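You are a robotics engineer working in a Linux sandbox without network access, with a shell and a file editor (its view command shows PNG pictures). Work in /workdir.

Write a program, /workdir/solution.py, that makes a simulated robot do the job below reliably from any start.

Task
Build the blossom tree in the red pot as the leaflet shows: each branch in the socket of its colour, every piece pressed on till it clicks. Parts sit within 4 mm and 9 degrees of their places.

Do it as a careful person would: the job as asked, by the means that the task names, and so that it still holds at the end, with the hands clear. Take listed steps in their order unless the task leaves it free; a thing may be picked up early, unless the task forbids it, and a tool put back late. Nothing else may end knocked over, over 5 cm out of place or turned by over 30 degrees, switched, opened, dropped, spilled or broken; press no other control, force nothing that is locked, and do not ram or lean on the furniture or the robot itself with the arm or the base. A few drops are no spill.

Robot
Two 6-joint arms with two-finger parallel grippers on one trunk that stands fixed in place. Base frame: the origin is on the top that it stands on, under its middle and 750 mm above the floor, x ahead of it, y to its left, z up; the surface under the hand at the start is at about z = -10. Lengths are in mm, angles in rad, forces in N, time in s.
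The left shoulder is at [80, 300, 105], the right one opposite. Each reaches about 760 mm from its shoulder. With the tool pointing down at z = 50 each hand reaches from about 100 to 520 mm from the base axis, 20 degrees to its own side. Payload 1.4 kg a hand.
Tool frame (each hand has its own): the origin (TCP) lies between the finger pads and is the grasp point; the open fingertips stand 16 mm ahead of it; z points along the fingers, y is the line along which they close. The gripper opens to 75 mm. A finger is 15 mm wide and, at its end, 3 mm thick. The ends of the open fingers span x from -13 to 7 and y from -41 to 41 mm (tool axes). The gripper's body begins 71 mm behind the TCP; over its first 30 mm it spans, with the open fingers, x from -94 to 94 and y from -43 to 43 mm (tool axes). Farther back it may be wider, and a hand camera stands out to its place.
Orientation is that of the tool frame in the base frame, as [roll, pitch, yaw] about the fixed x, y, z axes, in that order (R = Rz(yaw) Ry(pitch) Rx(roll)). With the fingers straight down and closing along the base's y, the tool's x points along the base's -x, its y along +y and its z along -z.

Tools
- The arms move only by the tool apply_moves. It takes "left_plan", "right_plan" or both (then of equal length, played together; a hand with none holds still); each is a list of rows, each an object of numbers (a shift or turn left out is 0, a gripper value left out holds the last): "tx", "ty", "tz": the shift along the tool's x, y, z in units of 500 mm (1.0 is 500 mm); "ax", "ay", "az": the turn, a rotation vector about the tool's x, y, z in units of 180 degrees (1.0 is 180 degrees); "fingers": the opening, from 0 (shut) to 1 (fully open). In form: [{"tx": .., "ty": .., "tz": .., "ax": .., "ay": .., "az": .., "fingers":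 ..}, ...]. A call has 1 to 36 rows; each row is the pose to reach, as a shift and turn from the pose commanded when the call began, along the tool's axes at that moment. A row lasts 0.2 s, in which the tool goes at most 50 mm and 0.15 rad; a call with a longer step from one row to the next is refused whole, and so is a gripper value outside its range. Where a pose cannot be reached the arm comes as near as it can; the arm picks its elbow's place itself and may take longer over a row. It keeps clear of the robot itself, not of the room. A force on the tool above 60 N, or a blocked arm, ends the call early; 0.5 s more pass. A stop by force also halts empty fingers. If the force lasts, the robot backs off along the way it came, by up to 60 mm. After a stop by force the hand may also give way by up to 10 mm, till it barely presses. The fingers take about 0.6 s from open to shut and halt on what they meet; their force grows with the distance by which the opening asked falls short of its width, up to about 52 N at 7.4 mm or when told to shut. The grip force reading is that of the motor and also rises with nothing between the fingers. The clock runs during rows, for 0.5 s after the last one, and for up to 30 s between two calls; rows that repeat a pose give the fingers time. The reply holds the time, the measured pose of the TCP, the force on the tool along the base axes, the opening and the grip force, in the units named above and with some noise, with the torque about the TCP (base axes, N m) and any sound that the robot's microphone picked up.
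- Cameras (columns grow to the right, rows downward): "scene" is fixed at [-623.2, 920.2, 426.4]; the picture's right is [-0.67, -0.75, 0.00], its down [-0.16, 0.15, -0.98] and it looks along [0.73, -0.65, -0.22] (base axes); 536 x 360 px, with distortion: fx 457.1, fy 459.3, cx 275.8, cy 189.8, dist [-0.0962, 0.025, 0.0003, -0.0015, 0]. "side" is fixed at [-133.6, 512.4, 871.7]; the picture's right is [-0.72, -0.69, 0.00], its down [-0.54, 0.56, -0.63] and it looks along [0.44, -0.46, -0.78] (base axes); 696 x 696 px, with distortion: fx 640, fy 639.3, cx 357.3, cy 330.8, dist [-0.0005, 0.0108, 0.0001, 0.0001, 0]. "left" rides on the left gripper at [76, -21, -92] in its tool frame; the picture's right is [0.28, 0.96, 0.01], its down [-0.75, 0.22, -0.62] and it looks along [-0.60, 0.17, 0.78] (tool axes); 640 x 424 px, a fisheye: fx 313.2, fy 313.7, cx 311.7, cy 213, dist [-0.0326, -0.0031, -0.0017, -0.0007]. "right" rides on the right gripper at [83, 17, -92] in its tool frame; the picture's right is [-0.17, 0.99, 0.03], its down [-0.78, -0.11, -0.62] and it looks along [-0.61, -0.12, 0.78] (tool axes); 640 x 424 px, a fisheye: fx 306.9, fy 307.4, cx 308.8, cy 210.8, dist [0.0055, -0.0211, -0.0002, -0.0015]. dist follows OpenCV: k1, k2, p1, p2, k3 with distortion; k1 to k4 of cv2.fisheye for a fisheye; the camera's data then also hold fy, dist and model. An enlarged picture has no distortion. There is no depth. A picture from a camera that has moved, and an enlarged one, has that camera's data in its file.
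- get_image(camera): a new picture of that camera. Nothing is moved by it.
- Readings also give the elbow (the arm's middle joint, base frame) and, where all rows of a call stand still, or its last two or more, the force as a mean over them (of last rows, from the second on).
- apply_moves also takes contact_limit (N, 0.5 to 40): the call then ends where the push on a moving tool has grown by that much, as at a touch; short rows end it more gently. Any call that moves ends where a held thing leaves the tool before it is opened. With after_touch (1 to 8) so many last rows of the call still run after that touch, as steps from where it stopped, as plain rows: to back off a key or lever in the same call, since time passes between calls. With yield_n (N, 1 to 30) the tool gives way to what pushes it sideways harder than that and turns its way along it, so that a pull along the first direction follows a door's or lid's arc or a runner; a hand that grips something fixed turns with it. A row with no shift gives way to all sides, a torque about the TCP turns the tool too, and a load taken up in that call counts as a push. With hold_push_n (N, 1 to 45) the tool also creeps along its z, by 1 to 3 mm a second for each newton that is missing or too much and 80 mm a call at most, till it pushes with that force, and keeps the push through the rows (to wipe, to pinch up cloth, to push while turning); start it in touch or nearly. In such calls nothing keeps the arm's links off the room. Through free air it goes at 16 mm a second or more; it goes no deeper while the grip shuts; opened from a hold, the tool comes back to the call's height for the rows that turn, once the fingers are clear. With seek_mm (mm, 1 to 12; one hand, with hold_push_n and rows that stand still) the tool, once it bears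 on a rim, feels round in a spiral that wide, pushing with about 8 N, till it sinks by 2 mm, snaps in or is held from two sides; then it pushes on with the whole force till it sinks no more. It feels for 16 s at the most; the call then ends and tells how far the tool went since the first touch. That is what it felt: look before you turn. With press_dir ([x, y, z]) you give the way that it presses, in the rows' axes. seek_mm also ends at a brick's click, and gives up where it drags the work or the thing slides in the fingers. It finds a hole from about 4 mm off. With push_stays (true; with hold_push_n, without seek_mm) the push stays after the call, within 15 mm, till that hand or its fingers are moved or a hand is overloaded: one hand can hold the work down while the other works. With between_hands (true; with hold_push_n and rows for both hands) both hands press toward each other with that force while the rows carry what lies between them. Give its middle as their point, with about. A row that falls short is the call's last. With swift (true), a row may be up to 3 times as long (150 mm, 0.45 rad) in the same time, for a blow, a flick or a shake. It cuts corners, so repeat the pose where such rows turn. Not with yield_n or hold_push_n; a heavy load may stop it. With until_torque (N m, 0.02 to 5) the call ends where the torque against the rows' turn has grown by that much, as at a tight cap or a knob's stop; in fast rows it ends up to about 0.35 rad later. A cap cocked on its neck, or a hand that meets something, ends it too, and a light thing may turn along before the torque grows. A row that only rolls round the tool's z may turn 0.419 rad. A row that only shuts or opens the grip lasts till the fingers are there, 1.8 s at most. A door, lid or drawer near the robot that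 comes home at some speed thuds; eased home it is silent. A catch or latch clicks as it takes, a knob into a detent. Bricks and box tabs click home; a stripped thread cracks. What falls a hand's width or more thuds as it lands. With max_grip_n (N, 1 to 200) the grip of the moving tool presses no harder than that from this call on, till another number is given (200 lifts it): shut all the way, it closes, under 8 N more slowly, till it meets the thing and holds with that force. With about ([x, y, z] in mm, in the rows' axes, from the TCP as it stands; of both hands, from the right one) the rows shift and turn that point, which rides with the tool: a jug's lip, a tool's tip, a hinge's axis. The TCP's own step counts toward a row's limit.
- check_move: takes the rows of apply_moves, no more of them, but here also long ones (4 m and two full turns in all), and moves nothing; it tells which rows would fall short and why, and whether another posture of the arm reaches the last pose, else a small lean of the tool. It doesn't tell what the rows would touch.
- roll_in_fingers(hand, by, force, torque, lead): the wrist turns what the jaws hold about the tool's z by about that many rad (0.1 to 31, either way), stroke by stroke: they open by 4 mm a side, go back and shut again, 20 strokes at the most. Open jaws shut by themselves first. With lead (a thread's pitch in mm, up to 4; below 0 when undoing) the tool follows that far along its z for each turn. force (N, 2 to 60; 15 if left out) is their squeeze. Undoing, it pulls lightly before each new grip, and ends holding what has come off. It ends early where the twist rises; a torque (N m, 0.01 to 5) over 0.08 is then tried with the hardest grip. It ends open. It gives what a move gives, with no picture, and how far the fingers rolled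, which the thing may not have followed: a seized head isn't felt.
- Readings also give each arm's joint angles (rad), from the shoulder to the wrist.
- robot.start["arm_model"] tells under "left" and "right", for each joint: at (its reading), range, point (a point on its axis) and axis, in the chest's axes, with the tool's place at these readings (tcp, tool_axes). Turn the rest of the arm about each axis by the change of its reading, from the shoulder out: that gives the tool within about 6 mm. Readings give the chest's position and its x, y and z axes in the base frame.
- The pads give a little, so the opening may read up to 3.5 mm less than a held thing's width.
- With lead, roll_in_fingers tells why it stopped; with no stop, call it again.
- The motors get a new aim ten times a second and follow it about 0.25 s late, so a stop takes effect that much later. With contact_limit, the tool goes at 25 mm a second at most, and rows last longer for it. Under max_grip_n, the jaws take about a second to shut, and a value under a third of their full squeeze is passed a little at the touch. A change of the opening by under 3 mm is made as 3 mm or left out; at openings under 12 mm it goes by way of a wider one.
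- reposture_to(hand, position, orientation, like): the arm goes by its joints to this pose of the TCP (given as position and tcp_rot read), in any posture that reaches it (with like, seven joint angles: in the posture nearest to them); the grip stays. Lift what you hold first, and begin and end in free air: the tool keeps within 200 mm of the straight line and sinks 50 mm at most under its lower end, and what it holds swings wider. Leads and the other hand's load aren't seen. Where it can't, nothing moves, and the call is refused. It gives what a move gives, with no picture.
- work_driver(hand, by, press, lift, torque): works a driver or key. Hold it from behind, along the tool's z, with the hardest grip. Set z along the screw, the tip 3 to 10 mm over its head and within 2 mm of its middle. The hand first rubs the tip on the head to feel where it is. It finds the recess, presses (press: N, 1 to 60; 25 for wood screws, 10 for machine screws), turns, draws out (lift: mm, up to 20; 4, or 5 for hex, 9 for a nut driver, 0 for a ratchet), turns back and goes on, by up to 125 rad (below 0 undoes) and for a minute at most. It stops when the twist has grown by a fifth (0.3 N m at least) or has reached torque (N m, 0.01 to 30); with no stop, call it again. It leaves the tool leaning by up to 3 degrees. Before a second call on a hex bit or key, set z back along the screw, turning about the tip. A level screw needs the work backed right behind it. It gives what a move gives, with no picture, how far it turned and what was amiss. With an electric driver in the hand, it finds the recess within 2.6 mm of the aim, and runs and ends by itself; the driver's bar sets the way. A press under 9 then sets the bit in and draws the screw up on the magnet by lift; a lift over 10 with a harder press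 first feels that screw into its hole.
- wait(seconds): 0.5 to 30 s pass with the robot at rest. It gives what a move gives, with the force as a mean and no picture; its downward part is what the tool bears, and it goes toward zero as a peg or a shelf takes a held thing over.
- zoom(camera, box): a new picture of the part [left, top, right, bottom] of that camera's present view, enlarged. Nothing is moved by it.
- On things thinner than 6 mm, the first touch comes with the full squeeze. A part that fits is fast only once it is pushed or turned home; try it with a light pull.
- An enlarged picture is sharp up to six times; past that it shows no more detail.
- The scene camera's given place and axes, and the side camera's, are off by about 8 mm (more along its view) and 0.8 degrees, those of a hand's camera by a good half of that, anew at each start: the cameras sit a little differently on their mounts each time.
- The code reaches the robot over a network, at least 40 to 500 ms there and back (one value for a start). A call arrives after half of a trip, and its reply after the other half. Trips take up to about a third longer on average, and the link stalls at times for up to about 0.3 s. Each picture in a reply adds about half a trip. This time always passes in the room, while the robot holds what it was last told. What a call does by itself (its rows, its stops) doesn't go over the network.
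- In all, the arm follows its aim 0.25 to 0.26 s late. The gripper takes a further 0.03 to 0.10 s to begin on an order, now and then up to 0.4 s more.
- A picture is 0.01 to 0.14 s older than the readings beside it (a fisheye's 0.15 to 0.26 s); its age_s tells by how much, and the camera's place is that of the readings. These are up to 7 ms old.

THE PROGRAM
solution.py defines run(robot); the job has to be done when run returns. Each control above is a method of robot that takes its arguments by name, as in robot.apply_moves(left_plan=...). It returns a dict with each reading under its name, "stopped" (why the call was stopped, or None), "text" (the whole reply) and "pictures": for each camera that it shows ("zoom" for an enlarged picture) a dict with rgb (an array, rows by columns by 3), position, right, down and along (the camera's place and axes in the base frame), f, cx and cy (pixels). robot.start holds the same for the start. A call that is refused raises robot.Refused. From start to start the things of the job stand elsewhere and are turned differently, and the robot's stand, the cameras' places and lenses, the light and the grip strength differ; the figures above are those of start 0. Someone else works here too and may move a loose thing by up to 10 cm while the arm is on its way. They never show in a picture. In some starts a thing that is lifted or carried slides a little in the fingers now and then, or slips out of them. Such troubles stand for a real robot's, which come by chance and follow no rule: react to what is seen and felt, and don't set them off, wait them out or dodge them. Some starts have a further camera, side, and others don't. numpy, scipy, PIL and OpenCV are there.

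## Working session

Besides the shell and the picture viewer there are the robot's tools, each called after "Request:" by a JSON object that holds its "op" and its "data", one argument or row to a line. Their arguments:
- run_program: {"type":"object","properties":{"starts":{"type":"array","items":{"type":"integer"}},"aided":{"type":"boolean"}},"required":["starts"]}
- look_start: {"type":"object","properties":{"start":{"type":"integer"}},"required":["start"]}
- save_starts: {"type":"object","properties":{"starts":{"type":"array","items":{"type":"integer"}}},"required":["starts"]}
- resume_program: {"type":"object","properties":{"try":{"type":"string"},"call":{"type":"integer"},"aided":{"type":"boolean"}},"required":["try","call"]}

Start 0 reads:
time: 0.0
left_position: [398.8, 296.8, 113.4]
left_tcp_rot: [-3.14, -0.008, -3.14]
left_contact_force: [1.3, 0.1, 0.1]
left_torque: [-0.01, -0.02, 0.01]
left_opening: 75.0
left_gripper_force: 0.0
left_joint angles: [0.007, 0.442, 0.0, 1.332, 1.377, 1.569, 0.009]
left_elbow: [192.9, 299.1, 343.9]
right_position: [396.5, -296.7, 122.0]
right_tcp_rot: [3.138, -0.026, -3.141]
right_contact_force: [-0.9, 0.3, -0.2]
right_torque: [0.02, 0.0, -0.01]
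right_opening: 75.0
right_gripper_force: 0.0
right_joint angles: [0.007, 0.452, 0.0, 1.286, 1.429, 1.567, 0.007]
right_elbow: [195.0, -299.0, 343.1]
chest position: [-0.0, 0.0, 105.1]
chest axes: [[1.0, 0.0, 0.0], [0.0, 1.0, 0.0], [0.0, 0.0, 1.0]]
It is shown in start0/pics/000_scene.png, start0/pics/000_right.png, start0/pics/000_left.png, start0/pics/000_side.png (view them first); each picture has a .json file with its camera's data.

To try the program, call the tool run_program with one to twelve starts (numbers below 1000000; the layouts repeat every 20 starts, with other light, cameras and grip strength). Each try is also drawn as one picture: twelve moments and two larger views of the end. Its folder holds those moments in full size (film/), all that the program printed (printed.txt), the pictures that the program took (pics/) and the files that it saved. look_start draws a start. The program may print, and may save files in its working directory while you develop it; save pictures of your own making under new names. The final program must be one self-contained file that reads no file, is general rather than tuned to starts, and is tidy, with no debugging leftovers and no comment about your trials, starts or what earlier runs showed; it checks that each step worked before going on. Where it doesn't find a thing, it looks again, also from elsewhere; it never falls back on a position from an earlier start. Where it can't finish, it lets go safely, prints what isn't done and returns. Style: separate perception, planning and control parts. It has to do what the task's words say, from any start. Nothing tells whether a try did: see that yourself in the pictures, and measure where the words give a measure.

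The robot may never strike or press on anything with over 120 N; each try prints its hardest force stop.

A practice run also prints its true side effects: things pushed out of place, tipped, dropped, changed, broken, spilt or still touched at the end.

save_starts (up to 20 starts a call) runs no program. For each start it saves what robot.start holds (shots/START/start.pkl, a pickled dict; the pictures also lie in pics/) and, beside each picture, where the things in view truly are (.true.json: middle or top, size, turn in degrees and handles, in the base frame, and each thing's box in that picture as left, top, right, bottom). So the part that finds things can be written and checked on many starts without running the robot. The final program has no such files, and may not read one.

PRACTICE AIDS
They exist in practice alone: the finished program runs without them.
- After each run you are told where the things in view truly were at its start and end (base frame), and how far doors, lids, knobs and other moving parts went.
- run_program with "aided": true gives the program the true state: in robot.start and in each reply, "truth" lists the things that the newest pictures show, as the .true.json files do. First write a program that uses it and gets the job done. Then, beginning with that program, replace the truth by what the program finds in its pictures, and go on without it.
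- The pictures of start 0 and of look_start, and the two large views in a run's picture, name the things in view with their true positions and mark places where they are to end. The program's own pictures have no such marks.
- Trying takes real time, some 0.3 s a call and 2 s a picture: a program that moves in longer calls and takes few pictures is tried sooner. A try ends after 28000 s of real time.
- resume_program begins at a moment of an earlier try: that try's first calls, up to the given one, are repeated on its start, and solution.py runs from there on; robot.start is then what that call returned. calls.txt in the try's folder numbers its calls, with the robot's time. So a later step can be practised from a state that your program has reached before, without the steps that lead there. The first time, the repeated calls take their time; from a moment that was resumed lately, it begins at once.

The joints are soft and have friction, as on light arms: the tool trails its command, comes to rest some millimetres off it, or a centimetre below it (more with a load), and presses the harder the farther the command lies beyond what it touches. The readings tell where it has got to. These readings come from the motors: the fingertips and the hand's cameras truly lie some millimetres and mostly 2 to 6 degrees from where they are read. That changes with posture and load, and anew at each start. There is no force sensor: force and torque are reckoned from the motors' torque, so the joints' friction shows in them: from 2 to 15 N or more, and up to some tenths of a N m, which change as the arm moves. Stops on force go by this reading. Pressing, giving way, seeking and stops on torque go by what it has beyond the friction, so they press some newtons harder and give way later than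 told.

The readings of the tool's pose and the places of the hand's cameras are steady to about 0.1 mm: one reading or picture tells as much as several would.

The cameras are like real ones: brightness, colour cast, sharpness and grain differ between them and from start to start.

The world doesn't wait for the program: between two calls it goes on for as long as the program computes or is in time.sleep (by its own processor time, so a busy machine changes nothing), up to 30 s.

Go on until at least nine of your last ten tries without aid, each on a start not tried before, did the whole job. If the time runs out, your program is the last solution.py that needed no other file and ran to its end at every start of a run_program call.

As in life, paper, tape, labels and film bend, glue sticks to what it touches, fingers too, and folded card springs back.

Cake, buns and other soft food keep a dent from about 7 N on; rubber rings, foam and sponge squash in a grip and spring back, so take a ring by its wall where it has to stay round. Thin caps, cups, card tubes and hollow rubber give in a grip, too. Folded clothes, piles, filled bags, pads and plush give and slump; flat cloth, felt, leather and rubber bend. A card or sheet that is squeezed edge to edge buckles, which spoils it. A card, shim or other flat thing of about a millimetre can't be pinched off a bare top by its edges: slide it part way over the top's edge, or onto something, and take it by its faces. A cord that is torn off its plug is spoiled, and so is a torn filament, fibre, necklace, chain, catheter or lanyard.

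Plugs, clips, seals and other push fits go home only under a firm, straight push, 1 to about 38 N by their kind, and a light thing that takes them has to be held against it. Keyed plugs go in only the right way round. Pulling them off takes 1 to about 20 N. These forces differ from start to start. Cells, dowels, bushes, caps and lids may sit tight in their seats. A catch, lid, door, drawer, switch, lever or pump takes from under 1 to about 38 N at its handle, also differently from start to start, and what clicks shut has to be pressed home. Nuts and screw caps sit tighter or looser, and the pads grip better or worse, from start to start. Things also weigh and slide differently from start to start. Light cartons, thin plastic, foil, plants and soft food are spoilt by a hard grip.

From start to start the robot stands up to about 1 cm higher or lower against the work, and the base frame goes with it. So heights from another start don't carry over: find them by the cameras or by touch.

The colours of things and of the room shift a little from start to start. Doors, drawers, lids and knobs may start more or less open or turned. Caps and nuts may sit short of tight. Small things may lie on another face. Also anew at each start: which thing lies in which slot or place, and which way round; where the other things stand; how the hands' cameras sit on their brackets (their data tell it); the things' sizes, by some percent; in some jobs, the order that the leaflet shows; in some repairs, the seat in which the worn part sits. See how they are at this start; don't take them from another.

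```bash
cd /workdir; ls -laR . | head -50; cat start0/pics/*.json; nproc; free -g; python3 -c "import cv2, numpy, scipy; print(cv2.__version__, numpy.__version__, scipy.__version__)"
```

```text
.:
total 16
drwxr-xr-x  4 agent agent 4096 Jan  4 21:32 .
drwxr-xr-x 22 root  root  4096 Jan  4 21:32 ..
drwxr-xr-x  2 agent agent 4096 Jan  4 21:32 pics
drwxr-xr-x  3 agent agent 4096 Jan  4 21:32 start0

./pics:
total 8
drwxr-xr-x 2 agent agent 4096 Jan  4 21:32 .
drwxr-xr-x 4 agent agent 4096 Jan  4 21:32 ..

./start0:
total 12
drwxr-xr-x 3 agent agent 4096 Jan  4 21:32 .
drwxr-xr-x 4 agent agent 4096 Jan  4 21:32 ..
drwxr-xr-x 2 agent agent 4096 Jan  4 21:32 pics

./start0/pics:
total 1700
drwxr-xr-x 2 agent agent   4096 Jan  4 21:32 .
drwxr-xr-x 3 agent agent   4096 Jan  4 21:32 ..
-rw-r--r-- 1 agent agent    275 Jan  1  1970 000_left.json
-rw-r--r-- 1 agent agent 358531 Jan  1  1970 000_left.png
-rw-r--r-- 1 agent agent    271 Jan  1  1970 000_right.json
-rw-r--r-- 1 agent agent 363255 Jan  1  1970 000_right.png
-rw-r--r-- 1 agent agent    273 Jan  1  1970 000_scene.json
-rw-r--r-- 1 agent agent 280283 Jan  1  1970 000_scene.png
-rw-r--r-- 1 agent agent    275 Jan  1  1970 000_side.json
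-rw-r--r-- 1 agent agent 708393 Jan  1  1970 000_side.png
{"position": [323.3, 276.9, 206.8], "right": [-0.2832, 0.9591, -0.0057], "down": [0.7527, 0.2259, 0.6183], "along": [0.5943, 0.1708, -0.7858], "f": 313.2, "cx": 311.7, "cy": 213.0, "fy": 313.7, "dist": [-0.0326, -0.0031, -0.0017, -0.0007], "model": "fisheye", "age_s": 0.218}{"position": [316.0, -280.4, 215.3], "right": [0.166, 0.9857, -0.0282], "down": [0.792, -0.1163, 0.5993], "along": [0.5875, -0.1218, -0.8], "f": 306.9, "cx": 308.8, "cy": 210.8, "fy": 307.4, "dist": [0.0055, -0.0211, -0.0002, -0.0015], "model": "fisheye", "age_s": 0.213}{"position": [-623.2, 920.2, 426.4], "right": [-0.6661, -0.7458, 0.0], "down": [-0.1634, 0.1459, -0.9757], "along": [0.7277, -0.65, -0.2191], "f": 457.1, "cx": 275.8, "cy": 189.8, "fy": 459.3, "dist": [-0.0962, 0.025, 0.0003, -0.0015, 0], "model": "radial", "age_s": 0.031}{"position": [-133.6, 512.4, 871.7], "right": [-0.7217, -0.6922, 0.0], "down": [-0.5373, 0.5601, -0.6306], "along": [0.4365, -0.4551, -0.7761], "f": 640.0, "cx": 357.3, "cy": 330.8, "fy": 639.3, "dist": [-0.0005, 0.0108, 0.0001, 0.0001, 0], "model": "radial", "age_s": 0.042}2
               total        used        free      shared  buff/cache   available
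Mem:               3           0           3           0           0           3
Swap:              0           0           0
4.12.0 2.3.5 1.16.1
```

View /workdir/start0/pics/000_scene.png

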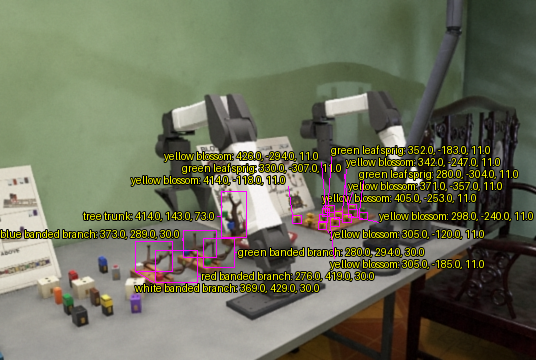

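View /workdir/start0/pics/000_right.png

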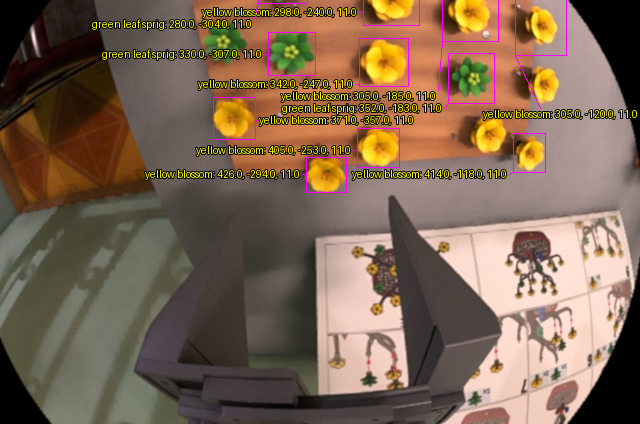

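View /workdir/start0/pics/000_left.png

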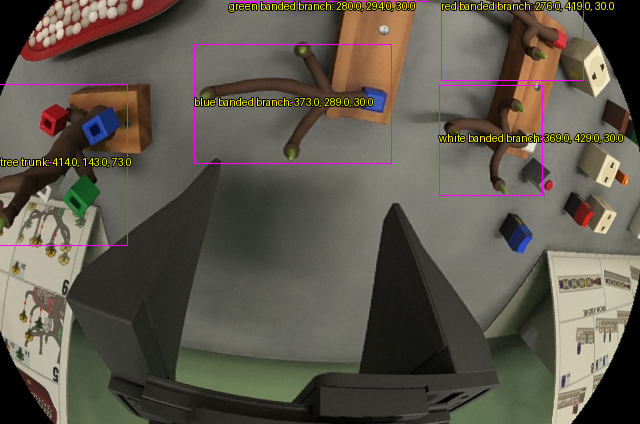

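View /workdir/start0/pics/000_side.png

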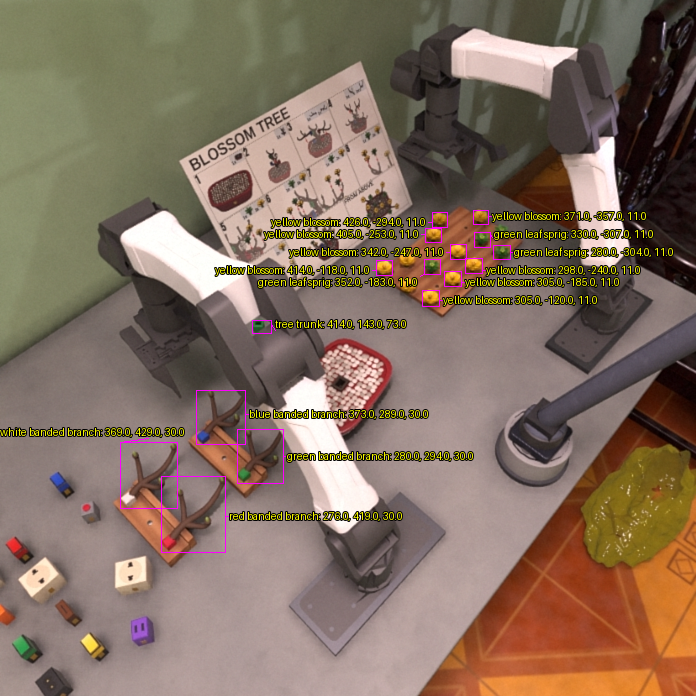

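Request:
{"op": "save_starts", "data": {
  "starts": [0,1,2,3,4,5,6,7,8,9,10,11,12,13,14,15,16,17,18,19]
}}

```text
shots/0: start.pkl, pics/000_scene.true.json, pics/000_right.true.json, pics/000_left.true.json, pics/000_side.true.json
shots/1: start.pkl, pics/000_scene.true.json, pics/000_right.true.json, pics/000_left.true.json, pics/000_side.true.json
shots/2: start.pkl, pics/000_scene.true.json, pics/000_right.true.json, pics/000_left.true.json, pics/000_side.true.json
shots/3: start.pkl, pics/000_scene.true.json, pics/000_right.true.json, pics/000_left.true.json, pics/000_side.true.json
shots/4: start.pkl, pics/000_scene.true.json, pics/000_right.true.json, pics/000_left.true.json, pics/000_side.true.json
shots/5: start.pkl, pics/000_scene.true.json, pics/000_right.true.json, pics/000_left.true.json, pics/000_side.true.json
shots/6: start.pkl, pics/000_scene.true.json, pics/000_right.true.json, pics/000_left.true.json, pics/000_side.true.json
shots/7: start.pkl, pics/000_scene.true.json, pics/000_right.true.json, pics/000_left.true.json, pics/000_side.true.json
shots/8: start.pkl, pics/000_scene.true.json, pics/000_right.true.json, pics/000_left.true.json, pics/000_side.true.json
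shots/9: start.pkl, pics/000_scene.true.json, pics/000_right.true.json, pics/000_left.true.json, pics/000_side.true.json
shots/10: start.pkl, pics/000_scene.true.json, pics/000_right.true.json, pics/000_left.true.json, pics/000_side.true.json
shots/11: start.pkl, pics/000_scene.true.json, pics/000_right.true.json, pics/000_left.true.json, pics/000_side.true.json
shots/12: start.pkl, pics/000_scene.true.json, pics/000_right.true.json, pics/000_left.true.json, pics/000_side.true.json
shots/13: start.pkl, pics/000_scene.true.json, pics/000_right.true.json, pics/000_left.true.json, pics/000_side.true.json
shots/14: start.pkl, pics/000_scene.true.json, pics/000_right.true.json, pics/000_left.true.json, pics/000_side.true.json
shots/15: start.pkl, pics/000_scene.true.json, pics/000_right.true.json, pics/000_left.true.json, pics/000_side.true.json
shots/16: start.pkl, pics/000_scene.true.json, pics/000_right.true.json, pics/000_left.true.json, pics/000_side.true.json
shots/17: start.pkl, pics/000_scene.true.json, pics/000_right.true.json, pics/000_left.true.json, pics/000_side.true.json
shots/18: start.pkl, pics/000_scene.true.json, pics/000_right.true.json, pics/000_left.true.json, pics/000_side.true.json
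shots/19: start.pkl, pics/000_scene.true.json, pics/000_right.true.json, pics/000_left.true.json, pics/000_side.true.json
```

```bash
cd /workdir; ls -R shots/0; for f in shots/0/pics/*.true.json; do echo $f; cat $f; echo; done; python3 -c "
import pickle
s=pickle.load(open('shots/0/start.pkl','rb'))
for k,v in s.items():
    if k=='pictures':
        for c,p in v.items(): print(c,{a:(b if a!='rgb' else b.shape) for a,b in p.items()})
    else: print(k,':',v)
"
```

```text
shots/0:
pics
start.pkl

shots/0/pics:
000_left.json
000_left.png
000_left.true.json
000_right.json
000_right.png
000_right.true.json
000_scene.json
000_scene.png
000_scene.true.json
000_side.json
000_side.png
000_side.true.json
shots/0/pics/000_left.true.json
{"time_s": 0.0, "things": [{"name": "tree trunk", "centre": [414.0, 143.0, 73.0], "size": [76.0, 59.0, 159.0], "yaw": -88.0, "tilt": 0, "foot_top_z": [-6.0, 153.0], "box": [-25, 84, 127, 245]}, {"name": "red banded branch", "centre": [276.0, 419.0, 30.0], "size": [106.0, 63.0, 68.0], "yaw": -60.0, "tilt": 1, "foot_top_z": [-5.0, 65.0], "box": [441, -62, 583, 80]}, {"name": "blue banded branch", "centre": [373.0, 289.0, 30.0], "size": [102.0, 60.0, 68.0], "yaw": 67.0, "tilt": 1, "foot_top_z": [-5.0, 65.0], "box": [194, 44, 391, 163]}, {"name": "white banded branch", "centre": [369.0, 429.0, 30.0], "size": [74.0, 83.0, 68.0], "yaw": -136.0, "tilt": 1, "foot_top_z": [-5.0, 65.0], "box": [439, 85, 542, 195]}, {"name": "green banded branch", "centre": [280.0, 294.0, 30.0], "size": [73.0, 76.0, 68.0], "yaw": 140.0, "tilt": 1, "foot_top_z": [-5.0, 65.0], "box": [229, -102, 426, 1]}, {"name": "yellow blossom", "centre": [305.0, -120.0, 11.0], "size": [30.0, 29.0, 23.0], "yaw": -82.0, "tilt": 0, "foot_top_z": [0.0, 22.0]}, {"name": "yellow blossom", "centre":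 [405.0, -253.0, 11.0], "size": [30.0, 29.0, 23.0], "yaw": -94.0, "tilt": 0, "foot_top_z": [0.0, 22.0]}, {"name": "yellow blossom", "centre": [298.0, -240.0, 11.0], "size": [30.0, 29.0, 23.0], "yaw": -99.0, "tilt": 0, "foot_top_z": [0.0, 22.0]}, {"name": "yellow blossom", "centre": [371.0, -357.0, 11.0], "size": [30.0, 29.0, 23.0], "yaw": -71.0, "tilt": 0, "foot_top_z": [0.0, 22.0]}, {"name": "green leaf sprig", "centre": [280.0, -304.0, 11.0], "size": [30.0, 29.0, 23.0], "yaw": -97.0, "tilt": 0, "foot_top_z": [0.0, 22.0]}, {"name": "yellow blossom", "centre": [414.0, -118.0, 11.0], "size": [30.0, 29.0, 23.0], "yaw": -102.0, "tilt": 0, "foot_top_z": [0.0, 22.0]}, {"name": "yellow blossom", "centre": [305.0, -185.0, 11.0], "size": [30.0, 29.0, 23.0], "yaw": -88.0, "tilt": 0, "foot_top_z": [0.0, 22.0]}, {"name": "green leaf sprig", "centre": [330.0, -307.0, 11.0], "size": [30.0, 29.0, 23.0], "yaw": -79.0, "tilt": 0, "foot_top_z": [0.0, 22.0]}, {"name": "yellow blossom", "centre": [342.0, -247.0, 11.0], "size": [30.0, 29.0, 23.0], "yaw": -94.0, "tilt": 0, "foot_top_z": [0.0, 22.0]}, {"name": "yellow blossom", "centre": [426.0, -294.0, 11.0], "size": [30.0, 29.0, 23.0], "yaw": -78.0, "tilt": 0, "foot_top_z": [0.0, 22.0]}, {"name": "green leaf sprig", "centre": [352.0, -183.0, 11.0], "size": [30.0, 29.0, 23.0], "yaw": -91.0, "tilt": 0, "foot_top_z": [0.0, 22.0]}]}
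shots/0/pics/000_right.true.json
{"time_s": 0.0, "things": [{"name": "tree trunk", "centre": [414.0, 143.0, 73.0], "size": [76.0, 59.0, 159.0], "yaw": -88.0, "tilt": 0, "foot_top_z": [-6.0, 153.0]}, {"name": "red banded branch", "centre": [276.0, 419.0, 30.0], "size": [106.0, 63.0, 68.0], "yaw": -60.0, "tilt": 1, "foot_top_z": [-5.0, 65.0]}, {"name": "blue banded branch", "centre": [373.0, 289.0, 30.0], "size": [102.0, 60.0, 68.0], "yaw": 67.0, "tilt": 1, "foot_top_z": [-5.0, 65.0]}, {"name": "white banded branch", "centre": [369.0, 429.0, 30.0], "size": [74.0, 83.0, 68.0], "yaw": -136.0, "tilt": 1, "foot_top_z": [-5.0, 65.0]}, {"name": "green banded branch", "centre": [280.0, 294.0, 30.0], "size": [73.0, 76.0, 68.0], "yaw": 140.0, "tilt": 1, "foot_top_z": [-5.0, 65.0]}, {"name": "yellow blossom", "centre": [305.0, -120.0, 11.0], "size": [30.0, 29.0, 23.0], "yaw": -82.0, "tilt": 0, "foot_top_z": [0.0, 22.0], "box": [515, -3, 566, 55]}, {"name": "yellow blossom", "centre": [405.0, -253.0, 11.0], "size": [30.0, 29.0, 23.0], "yaw": -94.0, "tilt": 0, "foot_top_z": [0.0, 22.0], "box": [357, 128, 399, 167]}, {"name": "yellow blossom", "centre": [298.0, -240.0, 11.0], "size": [30.0, 29.0, 23.0], "yaw": -99.0, "tilt": 0, "foot_top_z": [0.0, 22.0], "box": [363, -26, 419, 25]}, {"name": "yellow blossom", "centre": [371.0, -357.0, 11.0], "size": [30.0, 29.0, 23.0], "yaw": -71.0, "tilt": 0, "foot_top_z": [0.0, 22.0], "box": [213, 97, 255, 139]}, {"name": "green leaf sprig", "centre": [280.0, -304.0, 11.0], "size": [30.0, 29.0, 23.0], "yaw": -97.0, "tilt": 0, "foot_top_z": [0.0, 22.0], "box": [258, -42, 307, 3]}, {"name": "yellow blossom", "centre": [414.0, -118.0, 11.0], "size": [30.0, 29.0, 23.0], "yaw": -102.0, "tilt": 0, "foot_top_z": [0.0, 22.0], "box": [513, 133, 545, 172]}, {"name":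 "yellow blossom", "centre": [305.0, -185.0, 11.0], "size": [30.0, 29.0, 23.0], "yaw": -88.0, "tilt": 0, "foot_top_z": [0.0, 22.0], "box": [442, -14, 498, 41]}, {"name": "green leaf sprig", "centre": [330.0, -307.0, 11.0], "size": [30.0, 29.0, 23.0], "yaw": -79.0, "tilt": 0, "foot_top_z": [0.0, 22.0], "box": [268, 32, 315, 75]}, {"name": "yellow blossom", "centre": [342.0, -247.0, 11.0], "size": [30.0, 29.0, 23.0], "yaw": -94.0, "tilt": 0, "foot_top_z": [0.0, 22.0], "box": [359, 38, 408, 86]}, {"name": "yellow blossom", "centre": [426.0, -294.0, 11.0], "size": [30.0, 29.0, 23.0], "yaw": -78.0, "tilt": 0, "foot_top_z": [0.0, 22.0], "box": [306, 157, 346, 192]}, {"name": "green leaf sprig", "centre": [352.0, -183.0, 11.0], "size": [30.0, 29.0, 23.0], "yaw": -91.0, "tilt": 0, "foot_top_z": [0.0, 22.0], "box": [448, 53, 494, 103]}]}
shots/0/pics/000_scene.true.json
{"time_s": 0.0, "things": [{"name": "tree trunk", "centre": [414.0, 143.0, 73.0], "size": [76.0, 59.0, 159.0], "yaw": -88.0, "tilt": 0, "foot_top_z": [-6.0, 153.0], "box": [221, 191, 246, 237]}, {"name": "red banded branch", "centre": [276.0, 419.0, 30.0], "size": [106.0, 63.0, 68.0], "yaw": -60.0, "tilt": 1, "foot_top_z": [-5.0, 65.0], "box": [155, 250, 197, 282]}, {"name": "blue banded branch", "centre": [373.0, 289.0, 30.0], "size": [102.0, 60.0, 68.0], "yaw": 67.0, "tilt": 1, "foot_top_z": [-5.0, 65.0], "box": [183, 230, 216, 257]}, {"name": "white banded branch", "centre": [369.0, 429.0, 30.0], "size": [74.0, 83.0, 68.0], "yaw": -136.0, "tilt": 1, "foot_top_z": [-5.0, 65.0], "box": [135, 241, 172, 271]}, {"name": "green banded branch", "centre": [280.0, 294.0, 30.0], "size": [73.0, 76.0, 68.0], "yaw": 140.0, "tilt": 1, "foot_top_z": [-5.0, 65.0], "box": [203, 238, 234, 267]}, {"name": "yellow blossom", "centre":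 [305.0, -120.0, 11.0], "size": [30.0, 29.0, 23.0], "yaw": -82.0, "tilt": 0, "foot_top_z": [0.0, 22.0], "box": [318, 221, 326, 229]}, {"name": "yellow blossom", "centre": [405.0, -253.0, 11.0], "size": [30.0, 29.0, 23.0], "yaw": -94.0, "tilt": 0, "foot_top_z": [0.0, 22.0], "box": [322, 208, 329, 216]}, {"name": "yellow blossom", "centre": [298.0, -240.0, 11.0], "size": [30.0, 29.0, 23.0], "yaw": -99.0, "tilt": 0, "foot_top_z": [0.0, 22.0], "box": [342, 214, 351, 222]}, {"name": "yellow blossom", "centre": [371.0, -357.0, 11.0], "size": [30.0, 29.0, 23.0], "yaw": -71.0, "tilt": 0, "foot_top_z": [0.0, 22.0], "box": [348, 204, 356, 209]}, {"name": "green leaf sprig", "centre": [280.0, -304.0, 11.0], "size": [30.0, 29.0, 23.0], "yaw": -97.0, "tilt": 0, "foot_top_z": [0.0, 22.0], "box": [359, 212, 367, 219]}, {"name": "yellow blossom", "centre": [414.0, -118.0, 11.0], "size": [30.0, 29.0, 23.0], "yaw": -102.0, "tilt": 0, "foot_top_z": [0.0, 22.0], "box": [292, 215, 301, 223]}, {"name": "yellow blossom", "centre": [305.0, -185.0, 11.0], "size": [30.0, 29.0, 23.0], "yaw": -88.0, "tilt": 0, "foot_top_z": [0.0, 22.0], "box": [330, 217, 339, 226]}, {"name": "green leaf sprig", "centre": [330.0, -307.0, 11.0], "size": [30.0, 29.0, 23.0], "yaw": -79.0, "tilt": 0, "foot_top_z": [0.0, 22.0], "box": [348, 209, 357, 217]}, {"name": "yellow blossom", "centre": [342.0, -247.0, 11.0], "size": [30.0, 29.0, 23.0], "yaw": -94.0, "tilt": 0, "foot_top_z": [0.0, 22.0], "box": [334, 211, 342, 219]}, {"name": "yellow blossom", "centre": [426.0, -294.0, 11.0], "size": [30.0, 29.0, 23.0], "yaw": -78.0, "tilt": 0, "foot_top_z": [0.0, 22.0], "box": [325, 205, 334, 212]}, {"name": "green leaf sprig", "centre": [352.0, -183.0, 11.0], "size": [30.0, 29.0, 23.0], "yaw": -91.0, "tilt": 0, "foot_top_z": [0.0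, 22.0], "box": [319, 214, 327, 222]}]}
shots/0/pics/000_side.true.json
{"time_s": 0.0, "things": [{"name": "tree trunk", "centre": [414.0, 143.0, 73.0], "size": [76.0, 59.0, 159.0], "yaw": -88.0, "tilt": 0, "foot_top_z": [-6.0, 153.0], "box": [252, 320, 271, 333]}, {"name": "red banded branch", "centre": [276.0, 419.0, 30.0], "size": [106.0, 63.0, 68.0], "yaw": -60.0, "tilt": 1, "foot_top_z": [-5.0, 65.0], "box": [161, 476, 225, 552]}, {"name": "blue banded branch", "centre": [373.0, 289.0, 30.0], "size": [102.0, 60.0, 68.0], "yaw": 67.0, "tilt": 1, "foot_top_z": [-5.0, 65.0], "box": [196, 390, 245, 444]}, {"name": "white banded branch", "centre": [369.0, 429.0, 30.0], "size": [74.0, 83.0, 68.0], "yaw": -136.0, "tilt": 1, "foot_top_z": [-5.0, 65.0], "box": [120, 442, 177, 508]}, {"name": "green banded branch", "centre": [280.0, 294.0, 30.0], "size": [73.0, 76.0, 68.0], "yaw": 140.0, "tilt": 1, "foot_top_z": [-5.0, 65.0], "box": [237, 429, 283, 483]}, {"name": "yellow blossom", "centre": [305.0, -120.0, 11.0], "size": [30.0, 29.0, 23.0], "yaw": -82.0, "tilt": 0, "foot_top_z": [0.0, 22.0], "box": [422, 290, 439, 306]}, {"name": "yellow blossom", "centre": [405.0, -253.0, 11.0], "size": [30.0, 29.0, 23.0], "yaw": -94.0, "tilt": 0, "foot_top_z": [0.0, 22.0], "box": [425, 228, 441, 242]}, {"name": "yellow blossom", "centre": [298.0, -240.0, 11.0], "size": [30.0, 29.0, 23.0], "yaw": -99.0, "tilt": 0, "foot_top_z": [0.0, 22.0], "box": [465, 258, 482, 273]}, {"name": "yellow blossom", "centre": [371.0, -357.0, 11.0], "size": [30.0, 29.0, 23.0], "yaw": -71.0, "tilt": 0, "foot_top_z": [0.0, 22.0], "box": [473, 210, 488, 224]}, {"name": "green leaf sprig", "centre": [280.0, -304.0, 11.0], "size": [30.0, 29.0, 23.0], "yaw": -97.0, "tilt": 0, "foot_top_z": [0.0, 22.0], "box": [493,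 245, 510, 259]}, {"name": "yellow blossom", "centre": [414.0, -118.0, 11.0], "size": [30.0, 29.0, 23.0], "yaw": -102.0, "tilt": 0, "foot_top_z": [0.0, 22.0], "box": [376, 260, 392, 275]}, {"name": "yellow blossom", "centre": [305.0, -185.0, 11.0], "size": [30.0, 29.0, 23.0], "yaw": -88.0, "tilt": 0, "foot_top_z": [0.0, 22.0], "box": [444, 271, 461, 286]}, {"name": "green leaf sprig", "centre": [330.0, -307.0, 11.0], "size": [30.0, 29.0, 23.0], "yaw": -79.0, "tilt": 0, "foot_top_z": [0.0, 22.0], "box": [474, 232, 490, 247]}, {"name": "yellow blossom", "centre": [342.0, -247.0, 11.0], "size": [30.0, 29.0, 23.0], "yaw": -94.0, "tilt": 0, "foot_top_z": [0.0, 22.0], "box": [450, 244, 466, 259]}, {"name": "yellow blossom", "centre": [426.0, -294.0, 11.0], "size": [30.0, 29.0, 23.0], "yaw": -78.0, "tilt": 0, "foot_top_z": [0.0, 22.0], "box": [432, 212, 447, 227]}, {"name": "green leaf sprig", "centre": [352.0, -183.0, 11.0], "size": [30.0, 29.0, 23.0], "yaw": -91.0, "tilt": 0, "foot_top_z": [0.0, 22.0], "box": [424, 259, 440, 274]}]}
stopped : None
text : time: 0.0
left_position: [398.8, 296.8, 113.4]
left_tcp_rot: [-3.14, -0.008, -3.14]
left_contact_force: [1.3, 0.1, 0.1]
left_torque: [-0.01, -0.02, 0.01]
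left_opening: 75.0
left_gripper_force: 0.0
left_joint angles: [0.007, 0.442, 0.0, 1.332, 1.377, 1.569, 0.009]
left_elbow: [192.9, 299.1, 343.9]
right_position: [396.5, -296.7, 122.0]
right_tcp_rot: [3.138, -0.026, -3.141]
right_contact_force: [-0.9, 0.3, -0.2]
right_torque: [0.02, 0.0, -0.01]
right_opening: 75.0
right_gripper_force: 0.0
right_joint angles: [0.007, 0.452, 0.0, 1.286, 1.429, 1.567, 0.007]
right_elbow: [195.0, -299.0, 343.1]
chest position: [-0.0, 0.0, 105.1]
chest axes: [[1.0, 0.0, 0.0], [0.0, 1.0, 0.0], [0.0, 0.0, 1.0]]
time : 0.0
left_position : [398.8, 296.8, 113.4]
left_tcp_rot : [-3.14, -0.008, -3.14]
left_contact_force : [1.3, 0.1, 0.1]
left_torque : [-0.01, -0.02, 0.01]
left_opening : 75.0
left_gripper_force : 0.0
left_joint angles : [0.007, 0.442, 0.0, 1.332, 1.377, 1.569, 0.009]
left_elbow : [192.9, 299.1, 343.9]
right_position : [396.5, -296.7, 122.0]
right_tcp_rot : [3.138, -0.026, -3.141]
right_contact_force : [-0.9, 0.3, -0.2]
right_torque : [0.02, 0.0, -0.01]
right_opening : 75.0
right_gripper_force : 0.0
right_joint angles : [0.007, 0.452, 0.0, 1.286, 1.429, 1.567, 0.007]
right_elbow : [195.0, -299.0, 343.1]
chest position : [-0.0, 0.0, 105.1]
chest axes : [[1.0, 0.0, 0.0], [0.0, 1.0, 0.0], [0.0, 0.0, 1.0]]
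scene {'position': array([-623.2,  920.2,  426.4]), 'right': array([-0.6661, -0.7458,  0.    ]), 'down': array([-0.1634,  0.1459, -0.9757]), 'along': array([ 0.7277, -0.65  , -0.2191]), 'f': 457.1, 'cx': 275.8, 'cy': 189.8, 'fy': 459.3, 'dist': array([-0.0962,  0.025 ,  0.0003, -0.0015,  0.    ]), 'model': 'radial', 'age_s': 0.031, 'rgb': (360, 536, 3)}
right {'position': array([ 316. , -280.4,  215.3]), 'right': array([ 0.166 ,  0.9857, -0.0282]), 'down': array([ 0.792 , -0.1163,  0.5993]), 'along': array([ 0.5875, -0.1218, -0.8   ]), 'f': 306.9, 'cx': 308.8, 'cy': 210.8, 'fy': 307.4, 'dist': array([ 0.0055, -0.0211, -0.0002, -0.0015]), 'model': 'fisheye', 'age_s': 0.213, 'rgb': (424, 640, 3)}
left {'position': array([323.3, 276.9, 206.8]), 'right': array([-0.2832,  0.9591, -0.0057]), 'down': array([0.7527, 0.2259, 0.6183]), 'along': array([ 0.5943,  0.1708, -0.7858]), 'f': 313.2, 'cx': 311.7, 'cy': 213.0, 'fy': 313.7, 'dist': array([-0.0326, -0.0031, -0.0017, -0.0007]), 'model': 'fisheye', 'age_s': 0.218, 'rgb': (424, 640, 3)}
side {'position': array([-133.6,  512.4,  871.7]), 'right': array([-0.7217, -0.6922,  0.    ]), 'down': array([-0.5373,  0.5601, -0.6306]), 'along': array([ 0.4365, -0.4551, -0.7761]), 'f': 640.0, 'cx': 357.3, 'cy': 330.8, 'fy': 639.3, 'dist': array([-0.0005,  0.0108,  0.0001,  0.0001,  0.    ]), 'model': 'radial', 'age_s': 0.042, 'rgb': (696, 696, 3)}
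arm_model : {'left': {'at': [0.00681, 0.44122, 0.0, 1.33134, 1.37724, 1.56888, 0.0082], 'range': [[-2.58309, 3.01942], [-1.53589, 2.05949], [0.0, 0.0], [0.03491, 3.05433], [-1.53589, 1.53589], [0.03491, 3.10669], [-2.05949, 2.05949]], 'point': [[60.0, 300.0, -40.9], [80.0, 299.8, 0.0], [80.0, 299.8, 0.0], [192.7, 299.1, 238.8], [444.8, 297.3, 248.5], [483.7, 297.1, 174.1], [443.9, 297.3, 139.2]], 'axis': [[0.0, 0.0, -1.0], [0.0068, 1.0, 0.0], [0.0, 0.0, 0.0], [0.0068, 1.0, 0.0], [0.0068, 1.0, 0.0], [0.9999, -0.0068, -0.0082], [0.0082, 0.0019, 1.0]], 'slides': [False, False, False, False, False, False, False], 'tcp': [398.8, 297.0, 8.5], 'tool_axes': [[-1.0, -0.0013, 0.0082], [-0.0013, 1.0, -0.0019], [-0.0082, -0.0019, -1.0]]}, 'right': {'at': [0.00698, 0.45187, 0.0, 1.28613, 1.4296, 1.56713, 0.00733], 'range': [[-2.58309, 3.01942], [-1.53589, 2.05949], [0.0, 0.0], [0.03491, 3.05433], [-1.53589, 1.53589], [0.03491, 3.10669], [-2.05949, 2.05949]], 'point': [[60.0, -300.0, -40.9], [80.0, -299.8, 0.0], [80.0, -299.8, 0.0], [195.3, -299.0, 237.5], [446.8, -297.2, 255.9], [484.4, -297.0, 180.9], [444.0, -297.2, 146.6]], 'axis': [[0.0, 0.0, 1.0], [-0.0071, 1.0, 0.0], [0.0, 0.0, 0.0], [-0.0071, 1.0, 0.0], [-0.0071, 1.0, 0.0], [-0.9996, -0.0071, 0.0261], [-0.0261, 0.0035, -0.9997]], 'slides': [False, False, False, False, False, False, False], 'tcp': [396.6, -296.7, 16.8], 'tool_axes': [[-0.9997, 0.0003, 0.0261], [0.0004, 1.0, 0.0035], [-0.0261, 0.0035, -0.9997]]}}
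```

```bash
cd /workdir; mkdir -p dev view; cat > dev/mont.py <<'E'
import pickle,cv2,numpy as np,sys
def load(i): return pickle.load(open(f'/workdir/shots/{i}/start.pkl','rb'))
if __name__=='__main__':
    for k in range(0,20,4):
        ims=[]
        for i in range(k,k+4):
            s=load(i)
            im=s['pictures']['side']['rgb'] if 'side' in s['pictures'] else np.zeros((696,696,3),np.uint8)
            im=cv2.resize(im,(696,696)).copy()
            cv2.putText(im,str(i),(10,30),0,1,(255,255,255),2)
            ims.append(im)
            print(i,{c:(p['rgb'].shape,np.round(p['position']).tolist(),p['f'],p['model']) for c,p in s['pictures'].items()}, s['left_position'],s['right_position'])
        m=np.vstack([np.hstack(ims[:2]),np.hstack(ims[2:])])
        cv2.imwrite(f'/workdir/view/side_{k}.png',m[...,::-1])
E
python3 dev/mont.py
```

```text
0 {'scene': ((360, 536, 3), [-623.0, 920.0, 426.0], 457.1, 'radial'), 'right': ((424, 640, 3), [316.0, -280.0, 215.0], 306.9, 'fisheye'), 'left': ((424, 640, 3), [323.0, 277.0, 207.0], 313.2, 'fisheye'), 'side': ((696, 696, 3), [-134.0, 512.0, 872.0], 640.0, 'radial')} [398.8, 296.8, 113.4] [396.5, -296.7, 122.0]
1 {'scene': ((360, 536, 3), [-80.0, -848.0, 401.0], 419.6, 'radial'), 'right': ((424, 640, 3), [321.0, -276.0, 224.0], 312.4, 'fisheye'), 'left': ((424, 640, 3), [316.0, 279.0, 224.0], 315.1, 'fisheye'), 'side': ((696, 696, 3), [-353.0, 785.0, 1557.0], 940.1, 'radial')} [396.3, 296.4, 128.1] [398.0, -296.3, 128.0]
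2 {'scene': ((360, 536, 3), [-631.0, 833.0, 692.0], 443.7, 'radial'), 'right': ((424, 640, 3), [324.0, -282.0, 214.0], 320.5, 'fisheye'), 'left': ((424, 640, 3), [316.0, 277.0, 210.0], 298.8, 'fisheye'), 'side': ((696, 696, 3), [-347.0, -1144.0, 1191.0], 949.5, 'radial')} [397.2, 296.9, 111.7] [395.9, -296.2, 121.4]
3 {'scene': ((360, 536, 3), [-678.0, 806.0, 605.0], 439.3, 'radial'), 'right': ((424, 640, 3), [316.0, -284.0, 216.0], 296.8, 'fisheye'), 'left': ((424, 640, 3), [318.0, 279.0, 214.0], 323.9, 'fisheye'), 'side': ((696, 696, 3), [157.0, -602.0, 840.0], 720.0, 'radial')} [395.0, 296.6, 117.5] [394.4, -296.5, 122.2]
4 {'scene': ((360, 536, 3), [-104.0, -786.0, 431.0], 408.6, 'radial'), 'right': ((424, 640, 3), [322.0, -275.0, 214.0], 310.2, 'fisheye'), 'left': ((424, 640, 3), [314.0, 285.0, 214.0], 282.4, 'fisheye'), 'side': ((696, 696, 3), [475.0, -806.0, 1126.0], 949.5, 'radial')} [397.1, 296.4, 116.3] [395.7, -296.5, 121.5]
5 {'scene': ((360, 536, 3), [-584.0, -1008.0, 383.0], 439.3, 'radial'), 'right': ((424, 640, 3), [318.0, -278.0, 214.0], 316.9, 'fisheye'), 'left': ((424, 640, 3), [317.0, 286.0, 211.0], 318.5, 'fisheye'), 'side': ((696, 696, 3), [-210.0, 404.0, 912.0], 630.4, 'radial')} [396.5, 296.8, 116.4] [396.2, -296.4, 121.7]
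6 {'scene': ((360, 536, 3), [-623.0, -929.0, 444.0], 457.1, 'radial'), 'right': ((424, 640, 3), [319.0, -283.0, 216.0], 343.7, 'fisheye'), 'left': ((424, 640, 3), [318.0, 281.0, 209.0], 306.2, 'fisheye'), 'side': ((696, 696, 3), [-26.0, 656.0, 742.0], 638.3, 'radial')} [396.3, 296.4, 116.8] [396.6, -296.4, 122.2]
7 {'scene': ((360, 536, 3), [-794.0, -1270.0, 545.0], 452.6, 'radial'), 'right': ((424, 640, 3), [317.0, -282.0, 217.0], 298.4, 'fisheye'), 'left': ((424, 640, 3), [317.0, 287.0, 210.0], 303.3, 'fisheye'), 'side': ((696, 696, 3), [302.0, -1141.0, 1443.0], 940.1, 'radial')} [395.7, 296.3, 116.6] [396.2, -296.6, 121.5]
8 {'scene': ((360, 536, 3), [103.0, 969.0, 388.0], 452.6, 'radial'), 'right': ((424, 640, 3), [321.0, -282.0, 214.0], 308.0, 'fisheye'), 'left': ((424, 640, 3), [314.0, 280.0, 202.0], 314.2, 'fisheye'), 'side': ((696, 696, 3), [77.0, -780.0, 389.0], 771.6, 'radial')} [396.8, 296.1, 105.2] [396.8, -296.2, 121.6]
9 {'scene': ((360, 536, 3), [-83.0, 8.0, 625.0], 261.8, 'radial'), 'right': ((424, 640, 3), [316.0, -279.0, 216.0], 319.3, 'fisheye'), 'left': ((424, 640, 3), [316.0, 287.0, 202.0], 302.2, 'fisheye'), 'side': ((696, 696, 3), [88.0, -868.0, 1020.0], 968.6, 'radial')} [397.0, 296.5, 108.6] [396.0, -296.8, 121.8]
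10 {'scene': ((360, 536, 3), [-197.0, 750.0, 532.0], 452.4, 'radial'), 'right': ((424, 640, 3), [324.0, -279.0, 213.0], 327.2, 'fisheye'), 'left': ((424, 640, 3), [319.0, 280.0, 213.0], 310.1, 'fisheye'), 'side': ((696, 696, 3), [-444.0, -1060.0, 1216.0], 959.0, 'radial')} [393.6, 296.3, 117.2] [396.5, -296.5, 121.5]
11 {'scene': ((360, 536, 3), [-368.0, -1005.0, 385.0], 443.7, 'radial'), 'right': ((424, 640, 3), [318.0, -282.0, 214.0], 302.9, 'fisheye'), 'left': ((424, 640, 3), [314.0, 275.0, 212.0], 312.6, 'fisheye'), 'side': ((696, 696, 3), [-374.0, 487.0, 1235.0], 854.7, 'radial')} [395.8, 297.6, 115.0] [398.0, -296.3, 121.2]
12 {'scene': ((360, 536, 3), [-368.0, -1419.0, 511.0], 448.1, 'radial'), 'right': ((424, 640, 3), [313.0, -274.0, 218.0], 304.1, 'fisheye'), 'left': ((424, 640, 3), [322.0, 288.0, 203.0], 310.9, 'fisheye'), 'side': ((696, 696, 3), [-414.0, 492.0, 1178.0], 949.5, 'radial')} [398.4, 296.8, 110.3] [395.7, -296.6, 121.4]
13 {'scene': ((360, 536, 3), [-609.0, -1266.0, 632.0], 452.6, 'radial'), 'right': ((424, 640, 3), [313.0, -287.0, 223.0], 299.8, 'fisheye'), 'left': ((424, 640, 3), [322.0, 281.0, 202.0], 329.9, 'fisheye'), 'side': ((696, 696, 3), [-143.0, 696.0, 726.0], 707.4, 'radial')} [395.8, 296.6, 109.0] [397.5, -296.8, 130.3]
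14 {'scene': ((360, 536, 3), [-178.0, -749.0, 460.0], 435.1, 'radial'), 'right': ((424, 640, 3), [310.0, -283.0, 221.0], 300.8, 'fisheye'), 'left': ((424, 640, 3), [320.0, 284.0, 218.0], 298.8, 'fisheye'), 'side': ((696, 696, 3), [-90.0, 626.0, 814.0], 671.4, 'radial')} [397.5, 296.3, 119.9] [392.6, -296.7, 124.7]
15 {'scene': ((360, 536, 3), [150.0, -806.0, 376.0], 443.7, 'radial'), 'right': ((424, 640, 3), [315.0, -279.0, 214.0], 326.8, 'fisheye'), 'left': ((424, 640, 3), [318.0, 282.0, 210.0], 291.7, 'fisheye'), 'side': ((696, 696, 3), [-137.0, 442.0, 939.0], 676.6, 'radial')} [396.9, 296.7, 116.0] [395.7, -296.4, 121.6]
16 {'scene': ((360, 536, 3), [-647.0, 864.0, 683.0], 457.1, 'radial'), 'right': ((424, 640, 3), [312.0, -280.0, 219.0], 300.4, 'fisheye'), 'left': ((424, 640, 3), [317.0, 286.0, 212.0], 303.0, 'fisheye'), 'side': ((696, 696, 3), [-302.0, 721.0, 1166.0], 937.7, 'radial')} [396.2, 296.2, 116.9] [396.9, -296.9, 121.9]
17 {'scene': ((360, 536, 3), [130.0, 975.0, 353.0], 461.7, 'radial'), 'right': ((424, 640, 3), [316.0, -277.0, 218.0], 314.7, 'fisheye'), 'left': ((424, 640, 3), [318.0, 283.0, 212.0], 291.9, 'fisheye'), 'side': ((696, 696, 3), [-356.0, -1108.0, 1165.0], 930.8, 'radial')} [398.1, 296.2, 116.5] [395.7, -296.5, 122.3]
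18 {'scene': ((360, 536, 3), [-795.0, 746.0, 476.0], 461.7, 'radial'), 'right': ((424, 640, 3), [319.0, -286.0, 217.0], 340.7, 'fisheye'), 'left': ((424, 640, 3), [315.0, 280.0, 216.0], 302.3, 'fisheye'), 'side': ((696, 696, 3), [180.0, -629.0, 726.0], 763.4, 'radial')} [396.1, 298.6, 119.1] [396.4, -296.5, 121.7]
19 {'scene': ((360, 536, 3), [260.0, -1153.0, 648.0], 457.1, 'radial'), 'right': ((424, 640, 3), [316.0, -280.0, 218.0], 298.5, 'fisheye'), 'left': ((424, 640, 3), [314.0, 279.0, 212.0], 325.3, 'fisheye'), 'side': ((696, 696, 3), [80.0, 552.0, 895.0], 717.3, 'radial')} [397.0, 296.6, 116.2] [396.3, -296.7, 121.5]
```

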